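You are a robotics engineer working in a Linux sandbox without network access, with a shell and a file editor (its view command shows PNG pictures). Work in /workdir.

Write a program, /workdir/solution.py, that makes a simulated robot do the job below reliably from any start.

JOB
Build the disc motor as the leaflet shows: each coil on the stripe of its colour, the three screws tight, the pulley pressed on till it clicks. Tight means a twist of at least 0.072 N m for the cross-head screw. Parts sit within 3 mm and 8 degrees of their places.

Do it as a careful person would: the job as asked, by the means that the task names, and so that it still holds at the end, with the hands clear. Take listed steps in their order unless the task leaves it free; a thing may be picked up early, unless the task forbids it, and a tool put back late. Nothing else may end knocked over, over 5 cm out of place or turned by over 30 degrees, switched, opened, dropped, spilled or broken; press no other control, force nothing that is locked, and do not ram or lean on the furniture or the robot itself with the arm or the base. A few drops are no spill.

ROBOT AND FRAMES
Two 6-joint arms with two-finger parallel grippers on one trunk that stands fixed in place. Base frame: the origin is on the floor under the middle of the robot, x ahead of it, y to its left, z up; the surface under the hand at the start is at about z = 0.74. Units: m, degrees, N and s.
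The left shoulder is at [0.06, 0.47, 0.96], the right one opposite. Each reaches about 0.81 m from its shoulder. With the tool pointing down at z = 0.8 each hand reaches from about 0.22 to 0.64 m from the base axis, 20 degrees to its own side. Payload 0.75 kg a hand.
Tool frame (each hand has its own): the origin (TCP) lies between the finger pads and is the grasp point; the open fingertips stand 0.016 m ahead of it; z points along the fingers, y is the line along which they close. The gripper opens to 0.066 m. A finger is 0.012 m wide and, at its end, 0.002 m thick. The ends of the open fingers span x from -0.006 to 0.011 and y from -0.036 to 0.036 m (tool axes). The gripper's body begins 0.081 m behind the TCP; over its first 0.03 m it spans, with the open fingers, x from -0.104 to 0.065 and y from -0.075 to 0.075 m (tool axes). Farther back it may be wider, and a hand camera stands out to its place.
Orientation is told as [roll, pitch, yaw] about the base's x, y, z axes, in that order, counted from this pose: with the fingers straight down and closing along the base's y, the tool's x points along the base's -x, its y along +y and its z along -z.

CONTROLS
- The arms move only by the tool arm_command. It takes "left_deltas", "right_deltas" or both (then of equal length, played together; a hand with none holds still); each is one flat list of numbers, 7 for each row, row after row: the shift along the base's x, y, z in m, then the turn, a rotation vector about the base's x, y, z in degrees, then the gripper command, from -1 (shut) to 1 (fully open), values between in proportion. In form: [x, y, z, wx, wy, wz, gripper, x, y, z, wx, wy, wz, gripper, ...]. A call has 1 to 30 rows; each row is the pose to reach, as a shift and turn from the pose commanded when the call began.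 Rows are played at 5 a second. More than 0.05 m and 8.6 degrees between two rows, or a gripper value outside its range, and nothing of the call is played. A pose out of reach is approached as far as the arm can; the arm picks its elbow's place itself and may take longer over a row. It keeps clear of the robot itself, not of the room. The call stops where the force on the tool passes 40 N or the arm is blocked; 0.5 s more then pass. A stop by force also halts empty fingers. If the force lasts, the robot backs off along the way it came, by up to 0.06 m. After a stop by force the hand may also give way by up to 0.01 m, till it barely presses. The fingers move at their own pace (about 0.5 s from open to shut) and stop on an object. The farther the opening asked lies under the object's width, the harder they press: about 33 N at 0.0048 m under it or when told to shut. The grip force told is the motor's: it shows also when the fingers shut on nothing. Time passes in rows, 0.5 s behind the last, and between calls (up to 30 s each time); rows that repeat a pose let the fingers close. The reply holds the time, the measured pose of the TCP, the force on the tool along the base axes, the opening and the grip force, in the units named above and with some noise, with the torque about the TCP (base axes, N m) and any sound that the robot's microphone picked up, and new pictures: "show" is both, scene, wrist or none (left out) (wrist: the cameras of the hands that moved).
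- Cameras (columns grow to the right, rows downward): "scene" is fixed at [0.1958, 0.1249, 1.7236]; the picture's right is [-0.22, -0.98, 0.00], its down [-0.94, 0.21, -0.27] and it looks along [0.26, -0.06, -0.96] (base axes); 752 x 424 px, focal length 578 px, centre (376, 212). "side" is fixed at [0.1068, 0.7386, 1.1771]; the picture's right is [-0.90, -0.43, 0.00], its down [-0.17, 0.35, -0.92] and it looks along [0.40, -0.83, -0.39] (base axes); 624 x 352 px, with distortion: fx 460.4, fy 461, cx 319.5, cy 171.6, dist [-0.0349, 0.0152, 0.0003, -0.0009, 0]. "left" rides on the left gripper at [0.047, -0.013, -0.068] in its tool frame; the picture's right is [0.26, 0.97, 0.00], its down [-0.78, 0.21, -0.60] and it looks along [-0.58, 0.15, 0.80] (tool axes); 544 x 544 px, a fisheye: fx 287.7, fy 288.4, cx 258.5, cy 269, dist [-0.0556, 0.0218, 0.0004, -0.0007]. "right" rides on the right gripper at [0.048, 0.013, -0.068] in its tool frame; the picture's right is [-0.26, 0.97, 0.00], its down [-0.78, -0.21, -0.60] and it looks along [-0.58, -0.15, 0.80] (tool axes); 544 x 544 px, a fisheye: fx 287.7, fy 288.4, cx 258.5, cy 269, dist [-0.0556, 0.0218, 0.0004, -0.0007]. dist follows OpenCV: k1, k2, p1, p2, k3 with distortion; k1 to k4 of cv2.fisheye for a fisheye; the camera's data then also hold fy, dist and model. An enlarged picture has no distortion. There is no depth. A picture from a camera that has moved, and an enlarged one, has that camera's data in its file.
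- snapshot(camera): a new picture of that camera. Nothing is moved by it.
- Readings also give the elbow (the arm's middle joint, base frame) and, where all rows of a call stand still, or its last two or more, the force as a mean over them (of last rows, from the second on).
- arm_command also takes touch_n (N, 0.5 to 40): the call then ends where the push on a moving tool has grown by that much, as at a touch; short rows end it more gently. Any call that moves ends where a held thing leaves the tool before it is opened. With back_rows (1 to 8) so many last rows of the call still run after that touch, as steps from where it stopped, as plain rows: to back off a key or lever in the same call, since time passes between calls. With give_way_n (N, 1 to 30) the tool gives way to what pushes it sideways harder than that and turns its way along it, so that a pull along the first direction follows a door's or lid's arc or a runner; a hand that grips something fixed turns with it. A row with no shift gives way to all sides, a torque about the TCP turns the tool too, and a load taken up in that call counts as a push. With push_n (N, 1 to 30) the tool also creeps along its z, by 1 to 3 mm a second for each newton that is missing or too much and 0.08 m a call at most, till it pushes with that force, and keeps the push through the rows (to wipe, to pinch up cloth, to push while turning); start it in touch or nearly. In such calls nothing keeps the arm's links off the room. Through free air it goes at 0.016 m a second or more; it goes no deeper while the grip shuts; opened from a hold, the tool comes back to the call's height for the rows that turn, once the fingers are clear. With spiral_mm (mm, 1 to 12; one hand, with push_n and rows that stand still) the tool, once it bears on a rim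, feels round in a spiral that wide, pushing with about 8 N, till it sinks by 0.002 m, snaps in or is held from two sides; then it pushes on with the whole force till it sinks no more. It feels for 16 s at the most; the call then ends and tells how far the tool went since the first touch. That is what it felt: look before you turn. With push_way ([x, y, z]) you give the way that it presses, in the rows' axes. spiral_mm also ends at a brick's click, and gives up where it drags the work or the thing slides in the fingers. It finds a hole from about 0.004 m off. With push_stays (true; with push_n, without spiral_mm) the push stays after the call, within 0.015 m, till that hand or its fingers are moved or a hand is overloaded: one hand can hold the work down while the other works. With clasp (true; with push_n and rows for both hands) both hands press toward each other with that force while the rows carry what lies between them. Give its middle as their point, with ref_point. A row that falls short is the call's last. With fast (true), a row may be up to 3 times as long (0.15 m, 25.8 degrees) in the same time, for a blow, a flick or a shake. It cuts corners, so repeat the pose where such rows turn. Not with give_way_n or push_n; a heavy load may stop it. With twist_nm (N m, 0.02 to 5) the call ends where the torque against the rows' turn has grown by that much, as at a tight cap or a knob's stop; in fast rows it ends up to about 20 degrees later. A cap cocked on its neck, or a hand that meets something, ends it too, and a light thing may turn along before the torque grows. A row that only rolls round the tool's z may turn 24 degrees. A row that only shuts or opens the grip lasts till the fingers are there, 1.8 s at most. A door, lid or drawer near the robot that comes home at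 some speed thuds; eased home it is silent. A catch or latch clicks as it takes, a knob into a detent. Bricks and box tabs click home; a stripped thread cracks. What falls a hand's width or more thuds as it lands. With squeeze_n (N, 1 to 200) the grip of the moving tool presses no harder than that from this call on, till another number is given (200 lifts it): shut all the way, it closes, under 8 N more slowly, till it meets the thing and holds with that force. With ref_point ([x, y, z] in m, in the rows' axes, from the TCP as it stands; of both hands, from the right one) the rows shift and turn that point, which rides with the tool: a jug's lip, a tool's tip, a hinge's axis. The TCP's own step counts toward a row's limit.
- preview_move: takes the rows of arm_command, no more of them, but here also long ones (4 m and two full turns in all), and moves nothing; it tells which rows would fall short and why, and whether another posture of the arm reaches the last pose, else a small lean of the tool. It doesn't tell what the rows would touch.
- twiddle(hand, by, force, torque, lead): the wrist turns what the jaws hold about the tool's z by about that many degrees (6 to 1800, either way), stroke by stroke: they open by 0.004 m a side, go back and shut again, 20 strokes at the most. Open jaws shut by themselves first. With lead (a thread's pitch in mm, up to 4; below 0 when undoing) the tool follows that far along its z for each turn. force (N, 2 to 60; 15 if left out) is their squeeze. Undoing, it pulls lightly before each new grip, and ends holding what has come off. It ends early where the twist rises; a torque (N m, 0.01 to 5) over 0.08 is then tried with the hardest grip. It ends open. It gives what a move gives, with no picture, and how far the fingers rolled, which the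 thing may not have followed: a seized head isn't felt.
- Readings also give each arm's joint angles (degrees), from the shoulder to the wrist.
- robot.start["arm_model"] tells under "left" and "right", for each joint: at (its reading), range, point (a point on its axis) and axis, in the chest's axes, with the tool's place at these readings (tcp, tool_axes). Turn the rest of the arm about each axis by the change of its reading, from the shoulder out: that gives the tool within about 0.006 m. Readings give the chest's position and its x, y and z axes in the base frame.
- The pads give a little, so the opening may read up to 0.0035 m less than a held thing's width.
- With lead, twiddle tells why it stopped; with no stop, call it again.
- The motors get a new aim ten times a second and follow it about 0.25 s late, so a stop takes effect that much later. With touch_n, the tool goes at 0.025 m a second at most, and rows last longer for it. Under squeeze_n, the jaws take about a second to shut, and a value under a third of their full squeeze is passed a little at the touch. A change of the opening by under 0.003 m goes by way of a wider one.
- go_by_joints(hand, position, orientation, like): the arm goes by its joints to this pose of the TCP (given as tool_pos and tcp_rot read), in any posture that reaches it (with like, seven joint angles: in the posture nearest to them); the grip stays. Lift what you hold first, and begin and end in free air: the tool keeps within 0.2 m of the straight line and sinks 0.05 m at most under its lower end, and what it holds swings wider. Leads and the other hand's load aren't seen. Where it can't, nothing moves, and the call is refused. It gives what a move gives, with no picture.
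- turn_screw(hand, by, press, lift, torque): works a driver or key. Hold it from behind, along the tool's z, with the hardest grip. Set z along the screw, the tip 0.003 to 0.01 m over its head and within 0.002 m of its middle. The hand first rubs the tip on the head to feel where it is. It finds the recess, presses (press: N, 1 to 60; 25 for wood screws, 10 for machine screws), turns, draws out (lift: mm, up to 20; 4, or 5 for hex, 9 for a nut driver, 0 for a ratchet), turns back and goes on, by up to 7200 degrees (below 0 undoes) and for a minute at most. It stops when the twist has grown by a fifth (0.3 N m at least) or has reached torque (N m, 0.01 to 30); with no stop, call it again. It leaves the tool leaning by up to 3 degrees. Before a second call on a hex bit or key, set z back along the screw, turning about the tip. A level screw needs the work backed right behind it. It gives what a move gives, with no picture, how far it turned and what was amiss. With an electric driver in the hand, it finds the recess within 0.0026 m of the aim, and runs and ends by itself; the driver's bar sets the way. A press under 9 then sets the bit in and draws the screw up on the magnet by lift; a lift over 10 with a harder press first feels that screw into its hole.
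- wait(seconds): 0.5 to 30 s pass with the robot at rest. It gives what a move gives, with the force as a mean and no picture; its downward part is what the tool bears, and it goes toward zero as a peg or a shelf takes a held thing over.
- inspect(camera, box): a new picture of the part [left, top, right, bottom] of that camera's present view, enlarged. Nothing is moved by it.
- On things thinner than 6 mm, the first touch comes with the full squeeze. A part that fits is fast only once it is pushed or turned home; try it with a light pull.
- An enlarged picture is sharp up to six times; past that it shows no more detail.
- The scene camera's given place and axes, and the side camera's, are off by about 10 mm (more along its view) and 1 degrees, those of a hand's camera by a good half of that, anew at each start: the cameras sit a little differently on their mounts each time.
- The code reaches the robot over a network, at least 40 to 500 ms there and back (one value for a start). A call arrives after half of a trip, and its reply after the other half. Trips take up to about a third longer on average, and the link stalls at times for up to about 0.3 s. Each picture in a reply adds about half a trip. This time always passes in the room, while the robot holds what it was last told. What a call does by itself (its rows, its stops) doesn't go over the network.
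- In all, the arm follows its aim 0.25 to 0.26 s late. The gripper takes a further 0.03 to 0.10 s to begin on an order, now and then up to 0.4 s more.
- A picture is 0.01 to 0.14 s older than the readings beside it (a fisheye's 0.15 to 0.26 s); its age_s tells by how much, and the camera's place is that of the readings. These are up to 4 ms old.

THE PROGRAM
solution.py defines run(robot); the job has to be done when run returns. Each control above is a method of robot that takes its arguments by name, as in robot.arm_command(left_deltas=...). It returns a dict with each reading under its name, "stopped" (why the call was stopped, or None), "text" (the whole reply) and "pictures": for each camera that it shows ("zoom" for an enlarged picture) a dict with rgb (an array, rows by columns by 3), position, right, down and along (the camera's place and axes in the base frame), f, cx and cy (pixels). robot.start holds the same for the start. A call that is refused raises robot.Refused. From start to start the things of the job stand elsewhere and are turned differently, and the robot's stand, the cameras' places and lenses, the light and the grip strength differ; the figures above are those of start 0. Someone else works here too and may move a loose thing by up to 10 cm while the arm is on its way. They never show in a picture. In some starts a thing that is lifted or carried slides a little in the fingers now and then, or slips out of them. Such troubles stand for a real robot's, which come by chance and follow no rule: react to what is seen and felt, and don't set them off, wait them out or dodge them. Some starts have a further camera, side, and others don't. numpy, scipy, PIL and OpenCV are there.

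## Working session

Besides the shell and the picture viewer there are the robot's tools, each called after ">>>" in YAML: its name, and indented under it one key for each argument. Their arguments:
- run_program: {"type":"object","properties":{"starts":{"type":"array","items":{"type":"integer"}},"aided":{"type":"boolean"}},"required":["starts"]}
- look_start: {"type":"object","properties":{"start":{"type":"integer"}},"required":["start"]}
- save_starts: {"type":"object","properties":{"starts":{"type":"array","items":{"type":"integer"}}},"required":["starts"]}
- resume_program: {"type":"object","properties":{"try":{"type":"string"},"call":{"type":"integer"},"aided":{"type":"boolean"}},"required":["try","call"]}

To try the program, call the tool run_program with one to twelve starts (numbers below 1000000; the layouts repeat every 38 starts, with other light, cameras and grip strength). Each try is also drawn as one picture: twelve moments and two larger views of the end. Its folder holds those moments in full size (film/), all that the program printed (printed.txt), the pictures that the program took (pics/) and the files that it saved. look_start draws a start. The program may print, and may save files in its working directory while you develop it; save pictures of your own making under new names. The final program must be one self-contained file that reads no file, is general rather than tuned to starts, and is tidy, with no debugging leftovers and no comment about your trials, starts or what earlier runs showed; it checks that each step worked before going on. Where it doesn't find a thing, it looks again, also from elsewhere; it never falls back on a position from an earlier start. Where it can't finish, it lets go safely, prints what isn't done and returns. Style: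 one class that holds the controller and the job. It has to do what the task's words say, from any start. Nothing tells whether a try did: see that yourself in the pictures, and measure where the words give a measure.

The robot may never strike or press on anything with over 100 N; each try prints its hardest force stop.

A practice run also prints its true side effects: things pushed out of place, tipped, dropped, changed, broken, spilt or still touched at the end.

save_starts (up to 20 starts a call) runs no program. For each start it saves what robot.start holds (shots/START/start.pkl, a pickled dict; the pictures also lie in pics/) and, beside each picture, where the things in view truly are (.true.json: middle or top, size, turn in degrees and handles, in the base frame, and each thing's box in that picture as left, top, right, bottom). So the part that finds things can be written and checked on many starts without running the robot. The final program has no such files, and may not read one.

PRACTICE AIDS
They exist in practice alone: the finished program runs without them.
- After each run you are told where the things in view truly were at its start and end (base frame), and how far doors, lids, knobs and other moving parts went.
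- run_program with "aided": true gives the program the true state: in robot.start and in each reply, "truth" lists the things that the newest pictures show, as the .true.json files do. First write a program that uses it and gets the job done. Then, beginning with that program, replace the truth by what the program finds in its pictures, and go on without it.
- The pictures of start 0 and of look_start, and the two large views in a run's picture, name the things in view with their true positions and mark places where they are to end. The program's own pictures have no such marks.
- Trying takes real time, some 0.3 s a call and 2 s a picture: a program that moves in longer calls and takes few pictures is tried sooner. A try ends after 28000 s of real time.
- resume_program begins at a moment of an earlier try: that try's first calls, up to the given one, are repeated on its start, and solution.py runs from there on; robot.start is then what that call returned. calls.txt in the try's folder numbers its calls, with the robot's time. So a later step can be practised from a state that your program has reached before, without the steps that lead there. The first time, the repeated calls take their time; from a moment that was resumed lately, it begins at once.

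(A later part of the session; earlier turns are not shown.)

View /workdir/v/a.png

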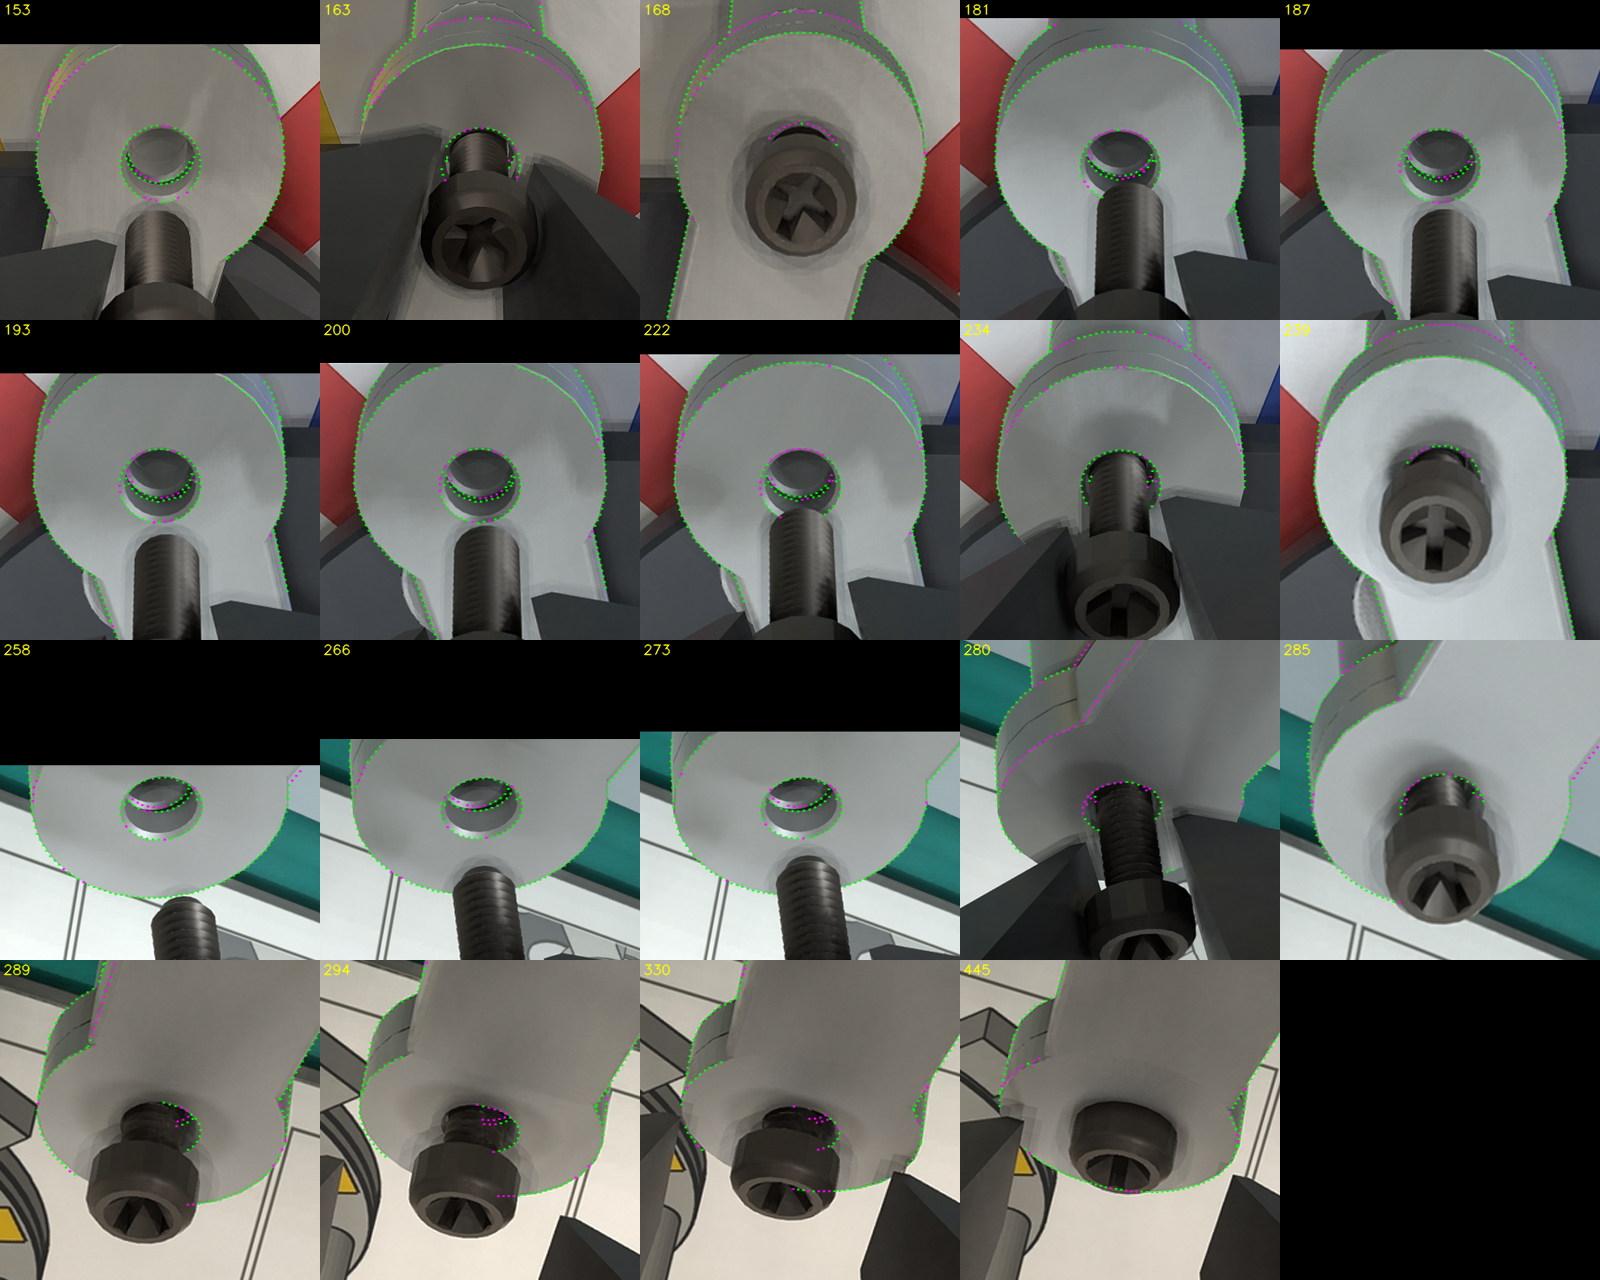

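```bash
cd /workdir && wc -l src/* && cat mk.sh dev.py xh.py && cat src/m_motion*
```

```text
   103 src/a_geom.py
   294 src/b_view.py
   125 src/c_arm.py
   116 src/d_kit.py
    65 src/e_room.py
   109 src/e_set.py
   232 src/f_find.py
   177 src/m_motion.py
   161 src/n_look.py
   118 src/o_plan.py
    71 src/p_take.py
   142 src/q_put.py
   110 src/r_finish.py
    57 src/s_job.py
     2 src/z_run.py
  1882 total
#!/bin/bash
# mk.sh experiment.py [resume state]  |  mk.sh final
cd /workdir
if [ "$1" = final ]; then cat src/[a-z]_*.py > solution.py; else
{ cat src/[a-y]_*.py; if [ -n "$2" ]; then echo "RESUME='/workdir/runs/$2'"; else echo "RESUME=None"; fi; cat dev.py xh.py $1; } > solution.py; fi
python3 -c "import ast;ast.parse(open('solution.py').read())"
import pickle, time, traceback, sys, copy, os
np.set_printoptions(precision=2, suppress=True, linewidth=200)
DEG = np.array([1, 1, 1, 57.296, 57.296, 57.296])
ALLKINDS = {k.name: k for k in KIT}


class Pick(pickle.Pickler):
    def persistent_id(self, o):
        if isinstance(o, Record) and 'grips' in vars(o) and ALLKINDS.get(o.name) is o: return ('kind', o.name)
        if isinstance(o, np.ndarray) and o.ndim == 3 and o.shape[2] == 3 and o.dtype == np.float32 and o.shape[0] > 100:
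            return ('rgb', cv2.imencode('.jpg', o.round().astype('u1'), [1, 95])[1].tobytes())


class Unpick(pickle.Unpickler):
    def persistent_load(self, p):
        return ALLKINDS[p[1]] if p[0] == 'kind' else cv2.imdecode(np.frombuffer(p[1], 'u1'), 1).astype(np.float32)


class Dev(MotorBuilder):
    def __init__(self, robot):
        self.n, self.notes, self.shots, self.calls, self.t = 0, open('notes.txt', 'w'), [], [], 0
        self.pic0 = {k: v for k, v in robot.start.get('pictures', {}).items()}
        if RESUME:
            self.robot = robot
            vars(self).update(Unpick(open(RESUME, 'rb')).load())
            robot.start['pictures'] = pickle.load(open(RESUME.rsplit('/', 1)[0] + '/pic0.pkl', 'rb'))
            self.pic0 = robot.start['pictures']; self.shots = []; self.calls = []
            self.relink()
        else:
            MotorBuilder.__init__(self, robot)
        pickle.dump(self.pic0, open('pic0.pkl', 'wb'))

    def relink(self):
        for old, new in zip(sum(self.steps, []), sum(leaflet_steps(self.stripes), [])):
            vars(old).update({k: v for k, v in vars(new).items() if k not in ('thing', 'fast')})
        fresh = MotorBuilder.__new__(MotorBuilder)
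        for k, v in EXTRA.items(): vars(self).setdefault(k, v)

    def note(self, *a):
        print('%d t%.0f' % (self.n, self.t), *[round(float(x), 2) if isinstance(x, (float, np.floating)) else x for x in a], file=self.notes, flush=True)

    def call(self, name, **k):
        try:
            r = MotorBuilder.call(self, name, **k)
        except self.robot.Refused as e:
            self.note('REFUSED', name, e); raise
        self.n += 1; self.t = r.get('time_s', self.t); self.reply = {a: b for a, b in r.items() if a != 'pictures'}
        self.calls.append((self.n, name, k, self.reply, [a.aim for a in self.arms]))
        odd = [l for l in r['text'].split('\n') if any(w in l for w in ('sound', 'hear', 'click', 'thud', 'crack'))]
        if r.get('stopped') or odd:
            self.note('STOP/SOUND', name, r.get('stopped'), odd)
        return r

    def look(self, arm, *a, **k):
        v = MotorBuilder.look(self, arm, *a, **k)
        v.n = self.n; v.held = arm.held and arm.held.kind.name; v.hold = arm.hold; v.why = sys._getframe(1).f_code.co_name
        self.shots.append({**{k: x for k, x in vars(v).items() if k not in ('rgb', 'arm')}, 'hand': arm.hand}); return v

    def advance(self, slots):
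        self.checkpoint()
        try:
            return MotorBuilder.advance(self, slots)
        except Exception as e:
            self.note('SETBACK', repr(e), traceback.format_exc() if not isinstance(e, RuntimeError) else ''); raise
        finally:
            if os.path.exists('/workdir/STOP') or time.time() > self.until: raise KeyError('stopped by hand')

    def checkpoint(self, tag=''):
        state = {k: v for k, v in vars(self).items() if k not in ('robot', 'notes', 'shots', 'calls', 'pic0', 'until')}
        Pick(open('state_%d.pkl' % self.n, 'wb')).dump(state); self.note('CHECKPOINT', tag)

    def dump(self):
        Pick(open('log.pkl', 'wb')).dump(dict(shots=self.shots, calls=self.calls, base=self.base, arms=self.arms, things=self.things, stripes=self.stripes, steps=self.steps))


EXTRA = {}


def run(robot):
    d = Dev(robot); t0, c0 = time.time(), time.process_time(); d.until = t0 + 1e9
    try:
        experiment(d)
    except Exception:
        traceback.print_exc()
    d.dump(); print('real %.0f cpu %.0f robot %.0f calls %d' % (time.time() - t0, time.process_time() - c0, d.t, d.n))


def start_of(d):
    p = np.array(d.robot.start['left_tool_pos'])
    return next((int(s) for s in os.listdir('/workdir/shots') if np.abs(np.array(pickle.load(open('/workdir/shots/%s/start.pkl' % s, 'rb'))['left_tool_pos']) - p).max() < 6e-4), -1)


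def steps(d, which, minutes=1e5):
    d.until = time.time() + 60 * minutes
    if not RESUME: d.take_stock(d.survey())
    for k in which: d.complete(d.steps[k])
    d.checkpoint('end'); d.withdraw()


# ---------------------------------------------------------------------------------------------------- the robot


class MotorBuilder:
    """Moves the two arms, keeps track of the kit and does the job."""

    def __init__(self, robot):
        self.robot = robot
        self.arms = [make_arm(hand, robot.start) for hand in ("right", "left")]
        self.base = None
        self.stripes = (ANY,) * 6
        self.steps = leaflet_steps((RED, YELLOW, BLUE) * 2)
        self.things = [Record(kind=kind, at=None, last=None, views=[], relays=0, fitted=False) for kind in KIT]
        self.furniture, self.fixed = np.zeros((0, 3, 3)), np.zeros((0, 3))
        self.misses, self.searches = [], 0

    # ------------------------------------------------------------------------------------------------ moving

    def call(self, name, **arguments):
        reply = getattr(self.robot, name)(**arguments)
        for arm in self.arms if "right_tool_pos" in reply else ():
            arm.read, arm.gap = read_pose(reply, arm.hand), reply[arm.hand + "_finger_gap"] * 1000
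        return reply

    def send(self, arm, aims, openings, **options):
        """Plays rows to these commanded poses, in as many calls as that takes, and minds what the hand holds."""
        rows, last = [], arm.aim
        for aim, opening in zip(aims, openings):
            d = offset(aim, last)
            rolls = np.linalg.norm(d[:3]) < 1e-3 and np.linalg.norm(np.cross(d[3:], last[:3, 2])) < 1e-5
            n = int(max(np.linalg.norm(d[:3]) / 47, np.degrees(np.linalg.norm(d[3:])) / (23.6 if rolls else 8.3))) + 1
            rows += [(nudge(last, d * k / n), opening) for k in range(1, n + 1)]
            last = aim
        while True:
            deltas = []
            while rows and len(deltas) < 30 and np.linalg.norm(offset(rows[0][0], arm.aim)[3:]) < 2.7:
                last, opening = rows.pop(0)
                d = offset(last, arm.aim)
                deltas.append([*d[:3] / 1000, *np.degrees(d[3:]), np.clip(2 * opening / OPEN - 1, -1, 1)])
            reply = self.call("arm_command", **{arm.hand + "_deltas": np.ravel(deltas).tolist()}, **options)
            arm.aim, arm.opening = last, opening
            if reply["stopped"]:
                self.take_over(arm)
            if arm.held and arm.gap < 2.5:
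                thing, arm.held = arm.held, None
                self.lose(thing, tool_of(arm))
                raise RuntimeError("the %s slipped out of the fingers" % thing.kind.name)
            if reply["stopped"] or not rows:
                return reply

    def take_over(self, arm):
        """Gives the arm a commanded pose that is known, which that at the start or after a stop is not."""
        arm.aim = aim_for(arm, joints(arm, arm.read))
        try:
            self.call("go_by_joints", hand=arm.hand, position=(arm.aim[:3, 3] / 1000).tolist(),
                      orientation=Rotation.from_matrix(arm.aim[:3, :3] @ FINGERS_DOWN).as_euler("xyz", degrees=True).tolist())
        except self.robot.Refused:
            arm.aim = arm.read

    def play(self, arm, path, opening=None, free=True, urge=1.0, **options):
        """Goes through these joint readings, each joint aimed ahead by its friction, and then lets the joints rest so
        that they don't creep on. A new opening is taken first. In free air it learns the sag."""
        start = anchor = joints(arm, arm.read)
        opening = arm.opening if opening is None else opening
        way, aims = np.zeros(6), [arm.aim] * (opening != arm.opening)
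        for q in path:
            moves = abs(q - anchor) > 2e-4
            way, anchor = np.where(moves, np.sign(q - anchor), way), np.where(moves, q, anchor)
            aims.append(aim_for(arm, q, way * urge))
        aims += [aims[-1], aim_for(arm, path[-1])]
        reply = self.send(arm, aims, [opening] * len(aims), **options)
        if free and not reply["stopped"]:
            behind = np.clip(path[-1] - joints(arm, arm.read), -0.008, 0.008) * (abs(path[-1] - start) > 0.012)
            arm.sag = np.clip(0.9 * arm.sag + 0.25 * behind, -0.008, 0.008)
        return reply

    def eased(self, arm, path, pace):
        """Rows along a fine path of joint readings: at most pace mm each, and shorter at both ends."""
        path = np.array(path)
        tools = [frames(arm, q)[0] for q in path]
        steps = np.array([offset(b, a) for a, b in zip(tools, tools[1:])])
        run = np.r_[0, np.cumsum(np.maximum(np.linalg.norm(steps[:, :3], axis=1), 300 * np.linalg.norm(steps[:, 3:], axis=1)))]
        marks = [0.0]
        while marks[-1] < run[-1] or len(marks) < 2:
            left = run[-1] - marks[-1]
            marks.append(marks[-1] + min(pace, pace / 3 + marks[-1], 0.6 * left + pace / 12, left))
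        return list(np.array([np.interp(marks[1:], run, column) for column in path.T]).T)

    def line(self, arm, goal, start=None):
        start = tool_of(arm) if start is None else start
        return [joints_for(arm, nudge(start, offset(goal, start) * k / 8)) for k in range(9)]

    def glide(self, arm, goal, pace=12, **options):
        """Moves the tool along a straight line."""
        return self.play(arm, self.eased(arm, self.line(arm, goal), pace), **options)

    def rates(self, arm, point):
        """How a point of the tool's frame shifts with each of the three big joints."""
        tool, points, axes = frames(arm, joints(arm, arm.read))
        return footing(arm, arm.errors)[:3, :3] @ np.cross(axes, apply(tool, point) - points).T[:, :3]

    def step(self, arm, turned, **options):
        """Turns the three big joints by so much from where they read."""
        return self.play(arm, [joints(arm, arm.read) + np.r_[turned, 0, 0, 0]], **options)

    def settle(self, arm, point, target, aside, heights, tries=6):
        """Brings a point of the tool's frame to within aside of the arc that the shoulder would take it along to the
        target, between two heights over it. A joint that sticks is urged harder."""
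        urge = np.ones(6)
        for k in range(tries + 1):
            rates, now, before = self.rates(arm, point), apply(tool_of(arm), point), joints(arm, arm.read)[:3]
            turned = np.linalg.solve(rates, target - now)
            slide = rates[:2] - np.outer(rates[:2, 1], rates[2]) / rates[2, 1]
            misses, height = np.linalg.norm(slide, axis=0) * abs(turned), now[2] + rates[2, 2] * turned[2] - target[2]
            good = np.linalg.norm(misses) < aside * (1 + 0.08 * k) and heights[0] < now[2] - target[2] < heights[1]
            if good or k == tries:
                return good
            turned[1] = 0 if heights[0] < height < heights[1] else turned[1] + np.mean(heights) / rates[2, 1]
            turned[::2] *= misses[::2] > aside / 2
            self.step(arm, turned, urge=urge)
            share = (joints(arm, arm.read)[:3] - before) * turned / np.maximum(turned ** 2, 1e-12)
            self.note('     settle', rates @ turned, misses, share, urge[:3])
            urge[:3] = np.where((turned != 0) & (share < 0.35), urge[:3] + (0.9, 0.15, 0.3), 1)

    def dip(self, arm, point, target, **options):
        """Lowers a point of the tool's frame to the target's height by the shoulder alone."""
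        drop = target[2] - apply(tool_of(arm), point)[2]
        self.step(arm, [0, drop / self.rates(arm, point)[2, 1], 0], free=False, **options)
        return apply(tool_of(arm), point) - target

    def grip(self, arm, *openings, **options):
        """Takes the fingers through these openings, with the arm at rest."""
        return self.send(arm, [arm.aim] * len(openings), openings, **options)

    def obstacles(self, without=()):
        loose = [apply(t.at, t.kind.dots) for t in self.things if t.at is not None and not any(t is w for w in without)]
        return np.concatenate([self.fixed] + loose)

    def room(self, arm, tool, obstacles, gap=None):
        """The least clearance of the hand, with what it holds, at a pose."""
        load = hull(apply(arm.hold, arm.held.kind.hull.corners)) if arm.held else None
        return min(clearance(self.base, obstacles, tool, arm.gap if gap is None else gap, load))

    def lifted(self, arm, tool, height):
        """The joint readings for a tool raised to a height, and drawn in or out as far as the arm needs for that."""
        tool = shifted(tool, UP * max(0.0, height - tool[2, 3]))
        inward = unit((arm.shoulder - tool[:3, 3]) * (1, 1, 0))
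        options = [joints_for(arm, shifted(tool, inward * d)) for d in (0, 8, 16, 25, 40, 60, -20, -40)]
        return next((q for q in options if freedom(q) > -2), options[0])

    def travel(self, arm, goal, opening=None):
        """Goes to a pose in free air, over whatever stands between."""
        start, obstacles = tool_of(arm), self.obstacles([arm.held])
        gap = arm.gap if opening is None else max(arm.gap, opening)
        ends, best = (joints(arm, arm.read), joints_for(arm, goal)), None
        for height in (0, 810, 840, 870, 900, 940, 990):
            corners = [ends[0], self.lifted(arm, start, height), self.lifted(arm, goal, height), ends[1]]
            legs = [np.linspace(a, b, 2 + int(np.abs(b - a).max() / 0.035)) for a, b in zip(corners, corners[1:])]
            least = min(self.room(arm, true_tool(arm, q), obstacles, gap) for q in legs[1]) if self.base is not None else 99
            if best is None or least > best[0] + 1:
                best = least, np.concatenate(legs)
            if least > 14:
                break
        reply = self.play(arm, self.eased(arm, best[1], 38), opening)
        if reply["stopped"]:
            raise RuntimeError("the %s arm was stopped on its way: %s" % (arm.hand, reply["stopped"]))

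    def park(self, arm):
        """Takes an arm out of the other's way."""
        side = np.sign(arm.shoulder[1])
        goal = pose(tool_axes(0, 0), (400, side * 490, 980))
        if span(tool_of(arm)[:3, 3], goal[:3, 3]) > 50:
            self.travel(arm, goal)

    def take_turn(self, arm):
        self.park(next(other for other in self.arms if other is not arm))
```

```bash
cd /workdir && cat src/a_geom* src/c_arm* src/d_kit*
```

```text
"""Builds the disc motor of the leaflet with two soft-jointed arms and the cameras on their hands.

Lengths are in mm, angles in degrees (those of joints in radians); poses are 4 x 4 matrices.
"""
import math
from itertools import product
from types import SimpleNamespace as Record

import cv2
import numpy as np
from scipy.optimize import least_squares
from scipy.spatial import ConvexHull, cKDTree
from scipy.spatial.transform import Rotation

# ---------------------------------------------------------------------------------------------------- geometry

X, Y, UP = np.eye(3)


def unit(v):
    v = np.asarray(v, float)
    return v / np.maximum(np.linalg.norm(v, axis=-1, keepdims=True), 1e-12)


def span(a, b):
    """The level distance between two points."""
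    return math.hypot(a[0] - b[0], a[1] - b[1])


def turn(axis, degrees):
    return cv2.Rodrigues(unit(axis) * math.radians(degrees))[0]


def pose(rot=None, at=(0, 0, 0)):
    out = np.eye(4)
    if rot is not None:
        out[:3, :3] = rot
    out[:3, 3] = at
    return out


def spun(degrees, at=(0, 0, 0)):
    return pose(turn(UP, degrees), at)


def inv(t):
    return pose(t[:3, :3].T, -t[:3, :3].T @ t[:3, 3])


def apply(t, points):
    return np.asarray(points, float) @ t[:3, :3].T + t[:3, 3]


def shifted(t, by):
    return pose(t[:3, :3], t[:3, 3] + by)


def nudge(t, d):
    """The pose shifted by d[:3] and turned about its own origin by the rotation vector d[3:] (radians)."""
    return pose(cv2.Rodrigues(np.array(d[3:], float))[0] @ t[:3, :3], t[:3, 3] + d[:3])


def offset(a, b):
    """The six numbers d for which nudge(b, d) is a."""
    return np.r_[a[:3, 3] - b[:3, 3], Rotation.from_matrix(a[:3, :3] @ b[:3, :3].T).as_rotvec()]


def angle(a, b):
    return math.degrees(math.acos(np.clip(unit(a) @ unit(b), -1, 1)))


def swing(a, b):
    """The least rotation that takes direction a to direction b."""
    axis = np.cross(unit(a), unit(b))
    return turn(axis if np.linalg.norm(axis) > 1e-9 else np.cross(a, (0.3, 0.8, 0.5)), angle(a, b))


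def heading(v):
    return math.degrees(math.atan2(v[1], v[0]))


def polar(radius, degrees, z=0.0):
    return np.array([radius * math.cos(math.radians(degrees)), radius * math.sin(math.radians(degrees)), z])


def wrap(degrees, period=360.0):
    return (degrees + period / 2) % period - period / 2


def ramp(x, lo, hi):
    return np.clip((x - lo) / (hi - lo), 0, 1)


def grid_of(x, y, z):
    return np.stack(np.broadcast_arrays(x[:, None], y[None], z), -1).astype(float)


def firmness(shift, degrees, axes=np.eye(3)):
    """Information matrix of a pose that is known to these spreads (one number, or one for each of the axes)."""
    both = np.kron(np.eye(2), axes)
    return both @ np.diag(np.r_[np.ones(3) / np.square(shift), np.ones(3) / np.square(np.radians(degrees))]) @ both.T


# ---------------------------------------------------------------------------------------------------- arms

JOINT_AXES = np.eye(3)[[2, 1, 1, 0, 1, 0]]  # azimuth, shoulder, elbow, forearm roll, wrist pitch, wrist roll
FLANGE = np.array([[0.0, 0, 1], [0, 1, 0], [-1, 0, 0]])
FINGERS_DOWN = np.diag([-1.0, 1, -1])
# Spreads of what the readings don't tell: the zero of each joint, the arm's foot and the camera's mount.
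DOUBT = np.r_[np.radians([0.3, 0.6, 0.6, 2, 2, 2]), 25, 25, 8, np.radians([1.2, 1.2, 4]), 7, 7, 7, np.radians([0.7] * 3)]
TIP = np.array([3.0, 0, 16])  # the middle of the fingertips in the tool's frame
OPEN = 66.0


def make_arm(hand, start):
    model = start["arm_model"][hand]
    shoulder, elbow, wrist = (np.array(model["point"][k]) * 1000 for k in (1, 3, 5))
    links = np.linalg.norm([elbow - shoulder, wrist - elbow, np.array(model["tcp"]) * 1000 - wrist], axis=1)
    read = read_pose(start, hand)
    return Record(hand=hand, shoulder=shoulder + np.array(start["chest position"]) * 1000, links=links,
                  errors=np.zeros(len(DOUBT)), sightings=[], camera=inv(read) @ make_view(start["pictures"][hand], 1).told,
                  white=np.full(3, 110.0), read=read, aim=None, sag=np.zeros(6), opening=OPEN,
                  gap=OPEN, held=None, hold=None, width=0.0)


def read_pose(reply, hand):
    rot = Rotation.from_euler("xyz", reply[hand + "_tcp_rot"], degrees=True).as_matrix()
    return pose(rot @ FINGERS_DOWN, np.array(reply[hand + "_tool_pos"]) * 1000)


def frames(arm, q):
    """The tool's pose as it would be read, and a point and the direction of each joint's axis."""
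    rot, at, points, axes = np.eye(3), arm.shoulder, [], []
    for turned, axis, link in zip(q, JOINT_AXES, (0, arm.links[0], arm.links[1], 0, 0, arm.links[2])):
        points.append(at)
        axes.append(rot @ axis)
        rot = rot @ cv2.Rodrigues(axis * turned)[0]
        at = at + rot[:, 0] * link
    return pose(rot @ FLANGE, at), np.array(points), np.array(axes)


def joints(arm, tool):
    a, b, c = arm.links
    w = tool[:3, 3] - c * tool[:3, 2] - arm.shoulder
    d = min(np.linalg.norm(w), a + b - 1e-3)
    azimuth = math.atan2(w[1], w[0])
    lift = -math.atan2(w[2], math.hypot(w[0], w[1])) - math.acos(max(-1, min(1, (a * a + d * d - b * b) / (2 * a * d))))
    elbow = math.acos(max(-1, min(1, (d * d - a * a - b * b) / (2 * a * b))))
    ca, sa, ce, se = math.cos(azimuth), math.sin(azimuth), math.cos(lift + elbow), math.sin(lift + elbow)
    m = np.array([[ca * ce, sa * ce, -se], [-sa, ca, 0], [ca * se, sa * se, ce]]) @ tool[:3, :3] @ FLANGE.T
    return np.array([azimuth, lift, elbow, math.atan2(m[1, 0], -m[2, 0]), math.acos(max(-1, min(1, m[0, 0]))),
                     math.atan2(m[0, 1], m[0, 2])])


def footing(arm, errors):
    return nudge(pose(None, arm.shoulder), errors[6:12]) @ pose(None, -arm.shoulder)


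def true_tool(arm, q, errors=None):
    """Where the tool is when the joints read q."""
    errors = arm.errors if errors is None else errors
    return footing(arm, errors) @ frames(arm, q + errors[:6])[0]


def true_camera(arm, errors=None):
    """The camera's pose in the tool's frame."""
    return nudge(arm.camera, (arm.errors if errors is None else errors)[12:])


def joints_for(arm, tool):
    """What the joints read when the tool truly is at this pose."""
    return joints(arm, inv(footing(arm, arm.errors)) @ tool) - arm.errors[:6]


def tool_of(arm):
    return true_tool(arm, joints(arm, arm.read))


def aim_for(arm, q, way=0.0):
    """The pose to command for joint readings q: against gravity, and against friction in joints that move some way."""
    reach = span(frames(arm, q)[0][:3, 3], arm.shoulder)
    sag, friction = (0, -0.0023 * reach, -0.48, 0, 0, 0), (0.08, 0.2 + 0.0013 * reach, 0.42, 0.18, 0.26, 0.15)
    return frames(arm, q + arm.sag + np.radians(sag) + np.radians(friction) * way)[0]


def freedom(q):
    """By how many degrees the joints are inside the range in which the arm moves well."""
    _, lift, elbow, roll, pitch, spin = np.degrees(q)
    return min(-lift - 10, lift + 150, elbow - 14, 147 - elbow, 97 - abs(roll), pitch - 10, 117 - pitch, 167 - abs(spin))


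def strain(q):
    """How awkward a posture is for fine work."""
    _, lift, elbow, roll, pitch, spin = np.degrees(q)
    return ((max(0, 60 - elbow) / 17) ** 2 + (max(0, 35 - pitch) / 12) ** 2 + (roll / 45) ** 2 + (spin / 150) ** 4
            + (max(0, lift + 16) / 5) ** 2)


def tool_axes(azimuth, tilt, spin=0.0):
    """A tool that points down, leans its fingers by tilt towards the azimuth and is spun about its own axis."""
    return turn(UP, azimuth) @ turn(Y, -tilt) @ FINGERS_DOWN @ turn(UP, spin)


def calibrate(arm):
    """Finds the errors that best explain all sightings of the base and of the hand's own fingers."""
    def misses(scaled):
        errors = scaled * DOUBT
        camera = true_camera(arm, errors)
        return np.concatenate([scaled] + [
            s.weight @ offset((np.eye(4) if s.q is None else true_tool(arm, s.q, errors)) @ camera @ s.seen, s.truth)
            for s in arm.sightings])
    arm.errors = least_squares(misses, arm.errors / DOUBT, loss="soft_l1", f_scale=2.5, max_nfev=8).x * DOUBT


def register(arm, view):
    """Places a view of the hand's camera, and the fingers that hide parts of it, by the arm's present calibration."""
    view.tool = true_tool(arm, view.q)
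    view.at, view.white = view.tool @ true_camera(arm) @ view.lens, arm.white
    view.screens = apply(view.tool, finger_shape(view.gap, whole=True).faces)
    return view


def sighting(view, found, truth, slack, q=None):
    """A fitted pose as the camera saw it, weighted by the fit's own spread and a slack on top of it."""
    spread = np.linalg.inv(found.info + np.eye(6) * 1e-6) * 4 + np.linalg.inv(slack)
    return Record(q=q, seen=view.lens @ inv(view.at) @ found.at, truth=truth, weight=np.linalg.cholesky(np.linalg.inv(spread)).T)


# ---------------------------------------------------------------------------------------------------- the kit

TABLE, BOARD = 740.0, 749.0
POSTS, CORES = (0, 120, 240), (30, 90, 150, 210, 270, 330)


def finger_shape(gap, whole=False):
    """Both fingers in the tool's frame: their straight ends, or all that they may hide."""
    rings = [(-17.5, 17.3, 4.5, 21.7, -28), (-1.5, 8.5, 0.05, 1.8, 16.1), (3, 3, 1, 1, 16.1)]
    if whole:
        rings = [(-38, 30, 7, 33, -84), (-27, 33, 5, 32, -50)] + [(-20, 20, 3.5, 23.5, -28), (-2.3, 9.3, -0.4, 2.4, 16.7),
                                                                  (3, 3, 1, 1, 16.7)]
    return joined(*(loft([oblong(x0, x1, *sorted([side * (gap / 2 + y0), side * (gap / 2 + y1)]), z)
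                          for x0, x1, y0, y1, z in rings], DARK, (0,)) for side in (-1, 1)))


def base_shape(stripes=(ANY,) * 6):
    pieces = [lathe([(75, 0), (74.7, 12), (16.2, 12), (15.2, 11), (15.2, 7), (6.9, 7), (6.9, 0)], PLAIN, 64, quiet=(0, 6))]
    for way in POSTS:
        pieces.append(lathe([(7, 12), (7, 60), (4.75, 60), (4.75, 62.4), (4.15, 63), (2.7, 63), (2.7, 50)], PLAIN, 20,
                            polar(64, way), (2, 3, 6)))
    for way, paint in zip(CORES, stripes):
        core = loft([oblong(38 - h, 38 + h, -h, h, z) for h, z in ((3.7, 12), (3.7, 28), (2.5, 30.3), (0, 30.3))], ANY)
        pieces.append(placed(joined(core, mark(oblong(27, 72, -8, 8, 12.15), paint, PLAIN)), spun(way)))
    return joined(*pieces)


def coil_shape(paint):
    def flange(z, bevel=0.0):
        return ring(13.94 - bevel, z, 24, half=(13 - bevel, 11.93 - bevel))
    bore = [ring(9, z, 24, half=(4.13, 4.13)) for z in (9.28, -9.28)]
    rings = bore + [flange(-9.28, 0.4), flange(-8.88), flange(-8.1), ring(10, -8.1, 24), ring(10, 8.1, 24), flange(8.1),
                    flange(8.88), flange(9.28, 0.4)] + bore[:1]
    hole = oblong(-4.13, 4.13, -4.13, 4.13, 9.45)
    strip = joined(mark(oblong(-11.83, 11.83, -5.22, 5.22, 9.43), PLAIN, paint), surface([hole[[0, 1, 2]], hole[[0, 2, 3]]]))
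    return joined(loft(rings, [paint] * 5 + [WIRE] + [paint] * 3 + [ANY], (0, 2, 3, 4, 5, 6, 7, 8, 9)), strip)


def bearing_shape():
    half = [(4.96, 4), (5.44, 4.5), (7.85, 4.5), (12.4, 4.5), (14.4, 4.5), (15, 3.9)]
    paints = [ANY, ANY, DARK, ANY, ANY]
    return lathe(half[:1] + [(r, -z) for r, z in half] + half[::-1], [ANY] + paints + [ANY] + paints[::-1])


def sleeve_shape():
    half = [(5.12, 5.9), (5.75, 6.55), (8.6, 6.55), (9, 6.15)]
    return lathe(half[:1] + [(r, -z) for r, z in half] + half[::-1], BRASS, 24)


def pulley_shape():
    half = [(4, 8), (16, 8), (16, 5), (13.2, 1.2)]
    return lathe(half[:1] + [(r, -z) for r, z in half] + half[::-1], ORANGE)


def screw_shape():
    return lathe([(0, -10), (2.05, -10), (2.55, -9.5), (2.55, 5.9), (4.68, 5.9), (4.68, 8.3), (4.43, 9.4), (3.79, 10), (3.02, 10),
                  (0, 7)], ANY, 24, quiet=(0, 2, 3, 5, 6, 9))


def head_shape():
    return lathe([(0, 5.9), (4.68, 5.9), (4.68, 8.3), (4.43, 9.4), (3.79, 10), (3.02, 10), (0, 7)], ANY, 24, quiet=(0, 2, 3, 6))


def rotor_shape():
    shaft = lathe([(0, -31), (3.2, -31), (4.2, -30), (4.2, -22), (8, -22), (8, -4), (50, -4), (50, 0), (10.7, 0),
                   (10.7, 11.4), (4.2, 11.4), (4.2, 34.4), (3.8, 34.9), (3.8, 52), (2.8, 53), (0, 53)],
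                  [ANY] * 5 + [DARK] * 3 + [ANY] * 7, 40, quiet=(0, 15))
    return joined(shaft, *(lathe([(9.1, 0), (9.1, 1), (0, 1)], ANY, 16, polar(38.1, 45 * k)) for k in range(8)))


def plate_shape():
    hub = lathe([(10.5, 3), (10.5, 0), (21.9, 0), (21.9, 9.9), (15.8, 9.9), (15.2, 9.2), (15.2, 3), (10.5, 3)], PLAIN,
                quiet=(0, 5, 6))
    ways = np.r_[np.linspace(-131, 131, 20), 160, 200]
    hole, rim = (np.array([polar(radius, way) for way in ways]) + 64 * X for radius in (2.87, 10.55))
    rim[-2:] = (19, 7.96, 0), (19, -7.96, 0)
    arm = loft([hole + 5.9 * UP, hole + 3 * UP, rim * (1, 1, 0) + 0.01 * UP, rim + 5.9 * UP, hole + 5.9 * UP], PLAIN, (0, 1))
    return joined(hub, *(placed(arm, spun(way)) for way in POSTS))


BOARD_EDGES = (-170, 110, -285, 285)  # in the frame of the base


def board_shape():
    x0, x1, y0, y1 = BOARD_EDGES
    return loft([oblong(x0, x1, y0, y1, TABLE - BOARD), oblong(x0, x1, y0, y1, 0), oblong(0, 0, 0, 0, 0)], [ANY, PLAIN])


def fixtures_shape():
    """What stands on the board: the base's nest, and the pegs and holders of the parts and of the screwdriver."""
    pegs = [(*polar(82.6, way)[:2], 6.5, 10.7) for way in (60, -60, 150, -150)]
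    pegs += [(-87.1, y, 4.5, 10.6) for y in (-16.6, 16.6)] + [(-130, 50, 3.8, 7.6), (-130, -10, 2.8, 7.6)]
    pegs += [(-125, y, 8, 8) for y in (-83, -115, -147)] + [(x, y, 3.6, 9.5) for x in (10, 65) for y in (136, 187.5, 239)]
    pegs += [(x, 115, r, z) for x in (-65, -125) for r, z in ((9, 7.5), (4, 14))] + [(25, -190, 14, 14), (25, -190, 9.5, 19)]
    pegs += [(-90, 214.5, 17, 16.5), (-115, -235, 14, 42)]
    return joined(block(-95, -74, -11.5, 11.5, 0, 10), lathe([(12, 42), (20, 75), (20, 98), (0, 100)], ANY, 16, (-115, -238)),
                  *(lathe([(r, 0), (r, z), (0, z)], ANY, 16, (x, y)) for x, y, r, z in pegs))


def leaflet_shape():
    """The leaflet on its stand, from the middle of its foot."""
    return loft([oblong(-3, 160, -214, 214, 0), oblong(-3, 160, -214, 214, 7), oblong(146, 160, -214, 214, 272),
                 oblong(150, 150, 0, 0, 272)], ANY)


def off_board(base, points):
    """How far points lie outside the board's outline; below zero, inside it."""
    x0, x1, y0, y1 = BOARD_EDGES
    p = apply(inv(base), points)
    return np.maximum(np.maximum(x0 - p[..., 0], p[..., 0] - x1), np.maximum(y0 - p[..., 1], p[..., 1] - y1))


def ground(base, points, margin=0.0):
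    return np.where(off_board(base, points) < margin, BOARD, TABLE)
```

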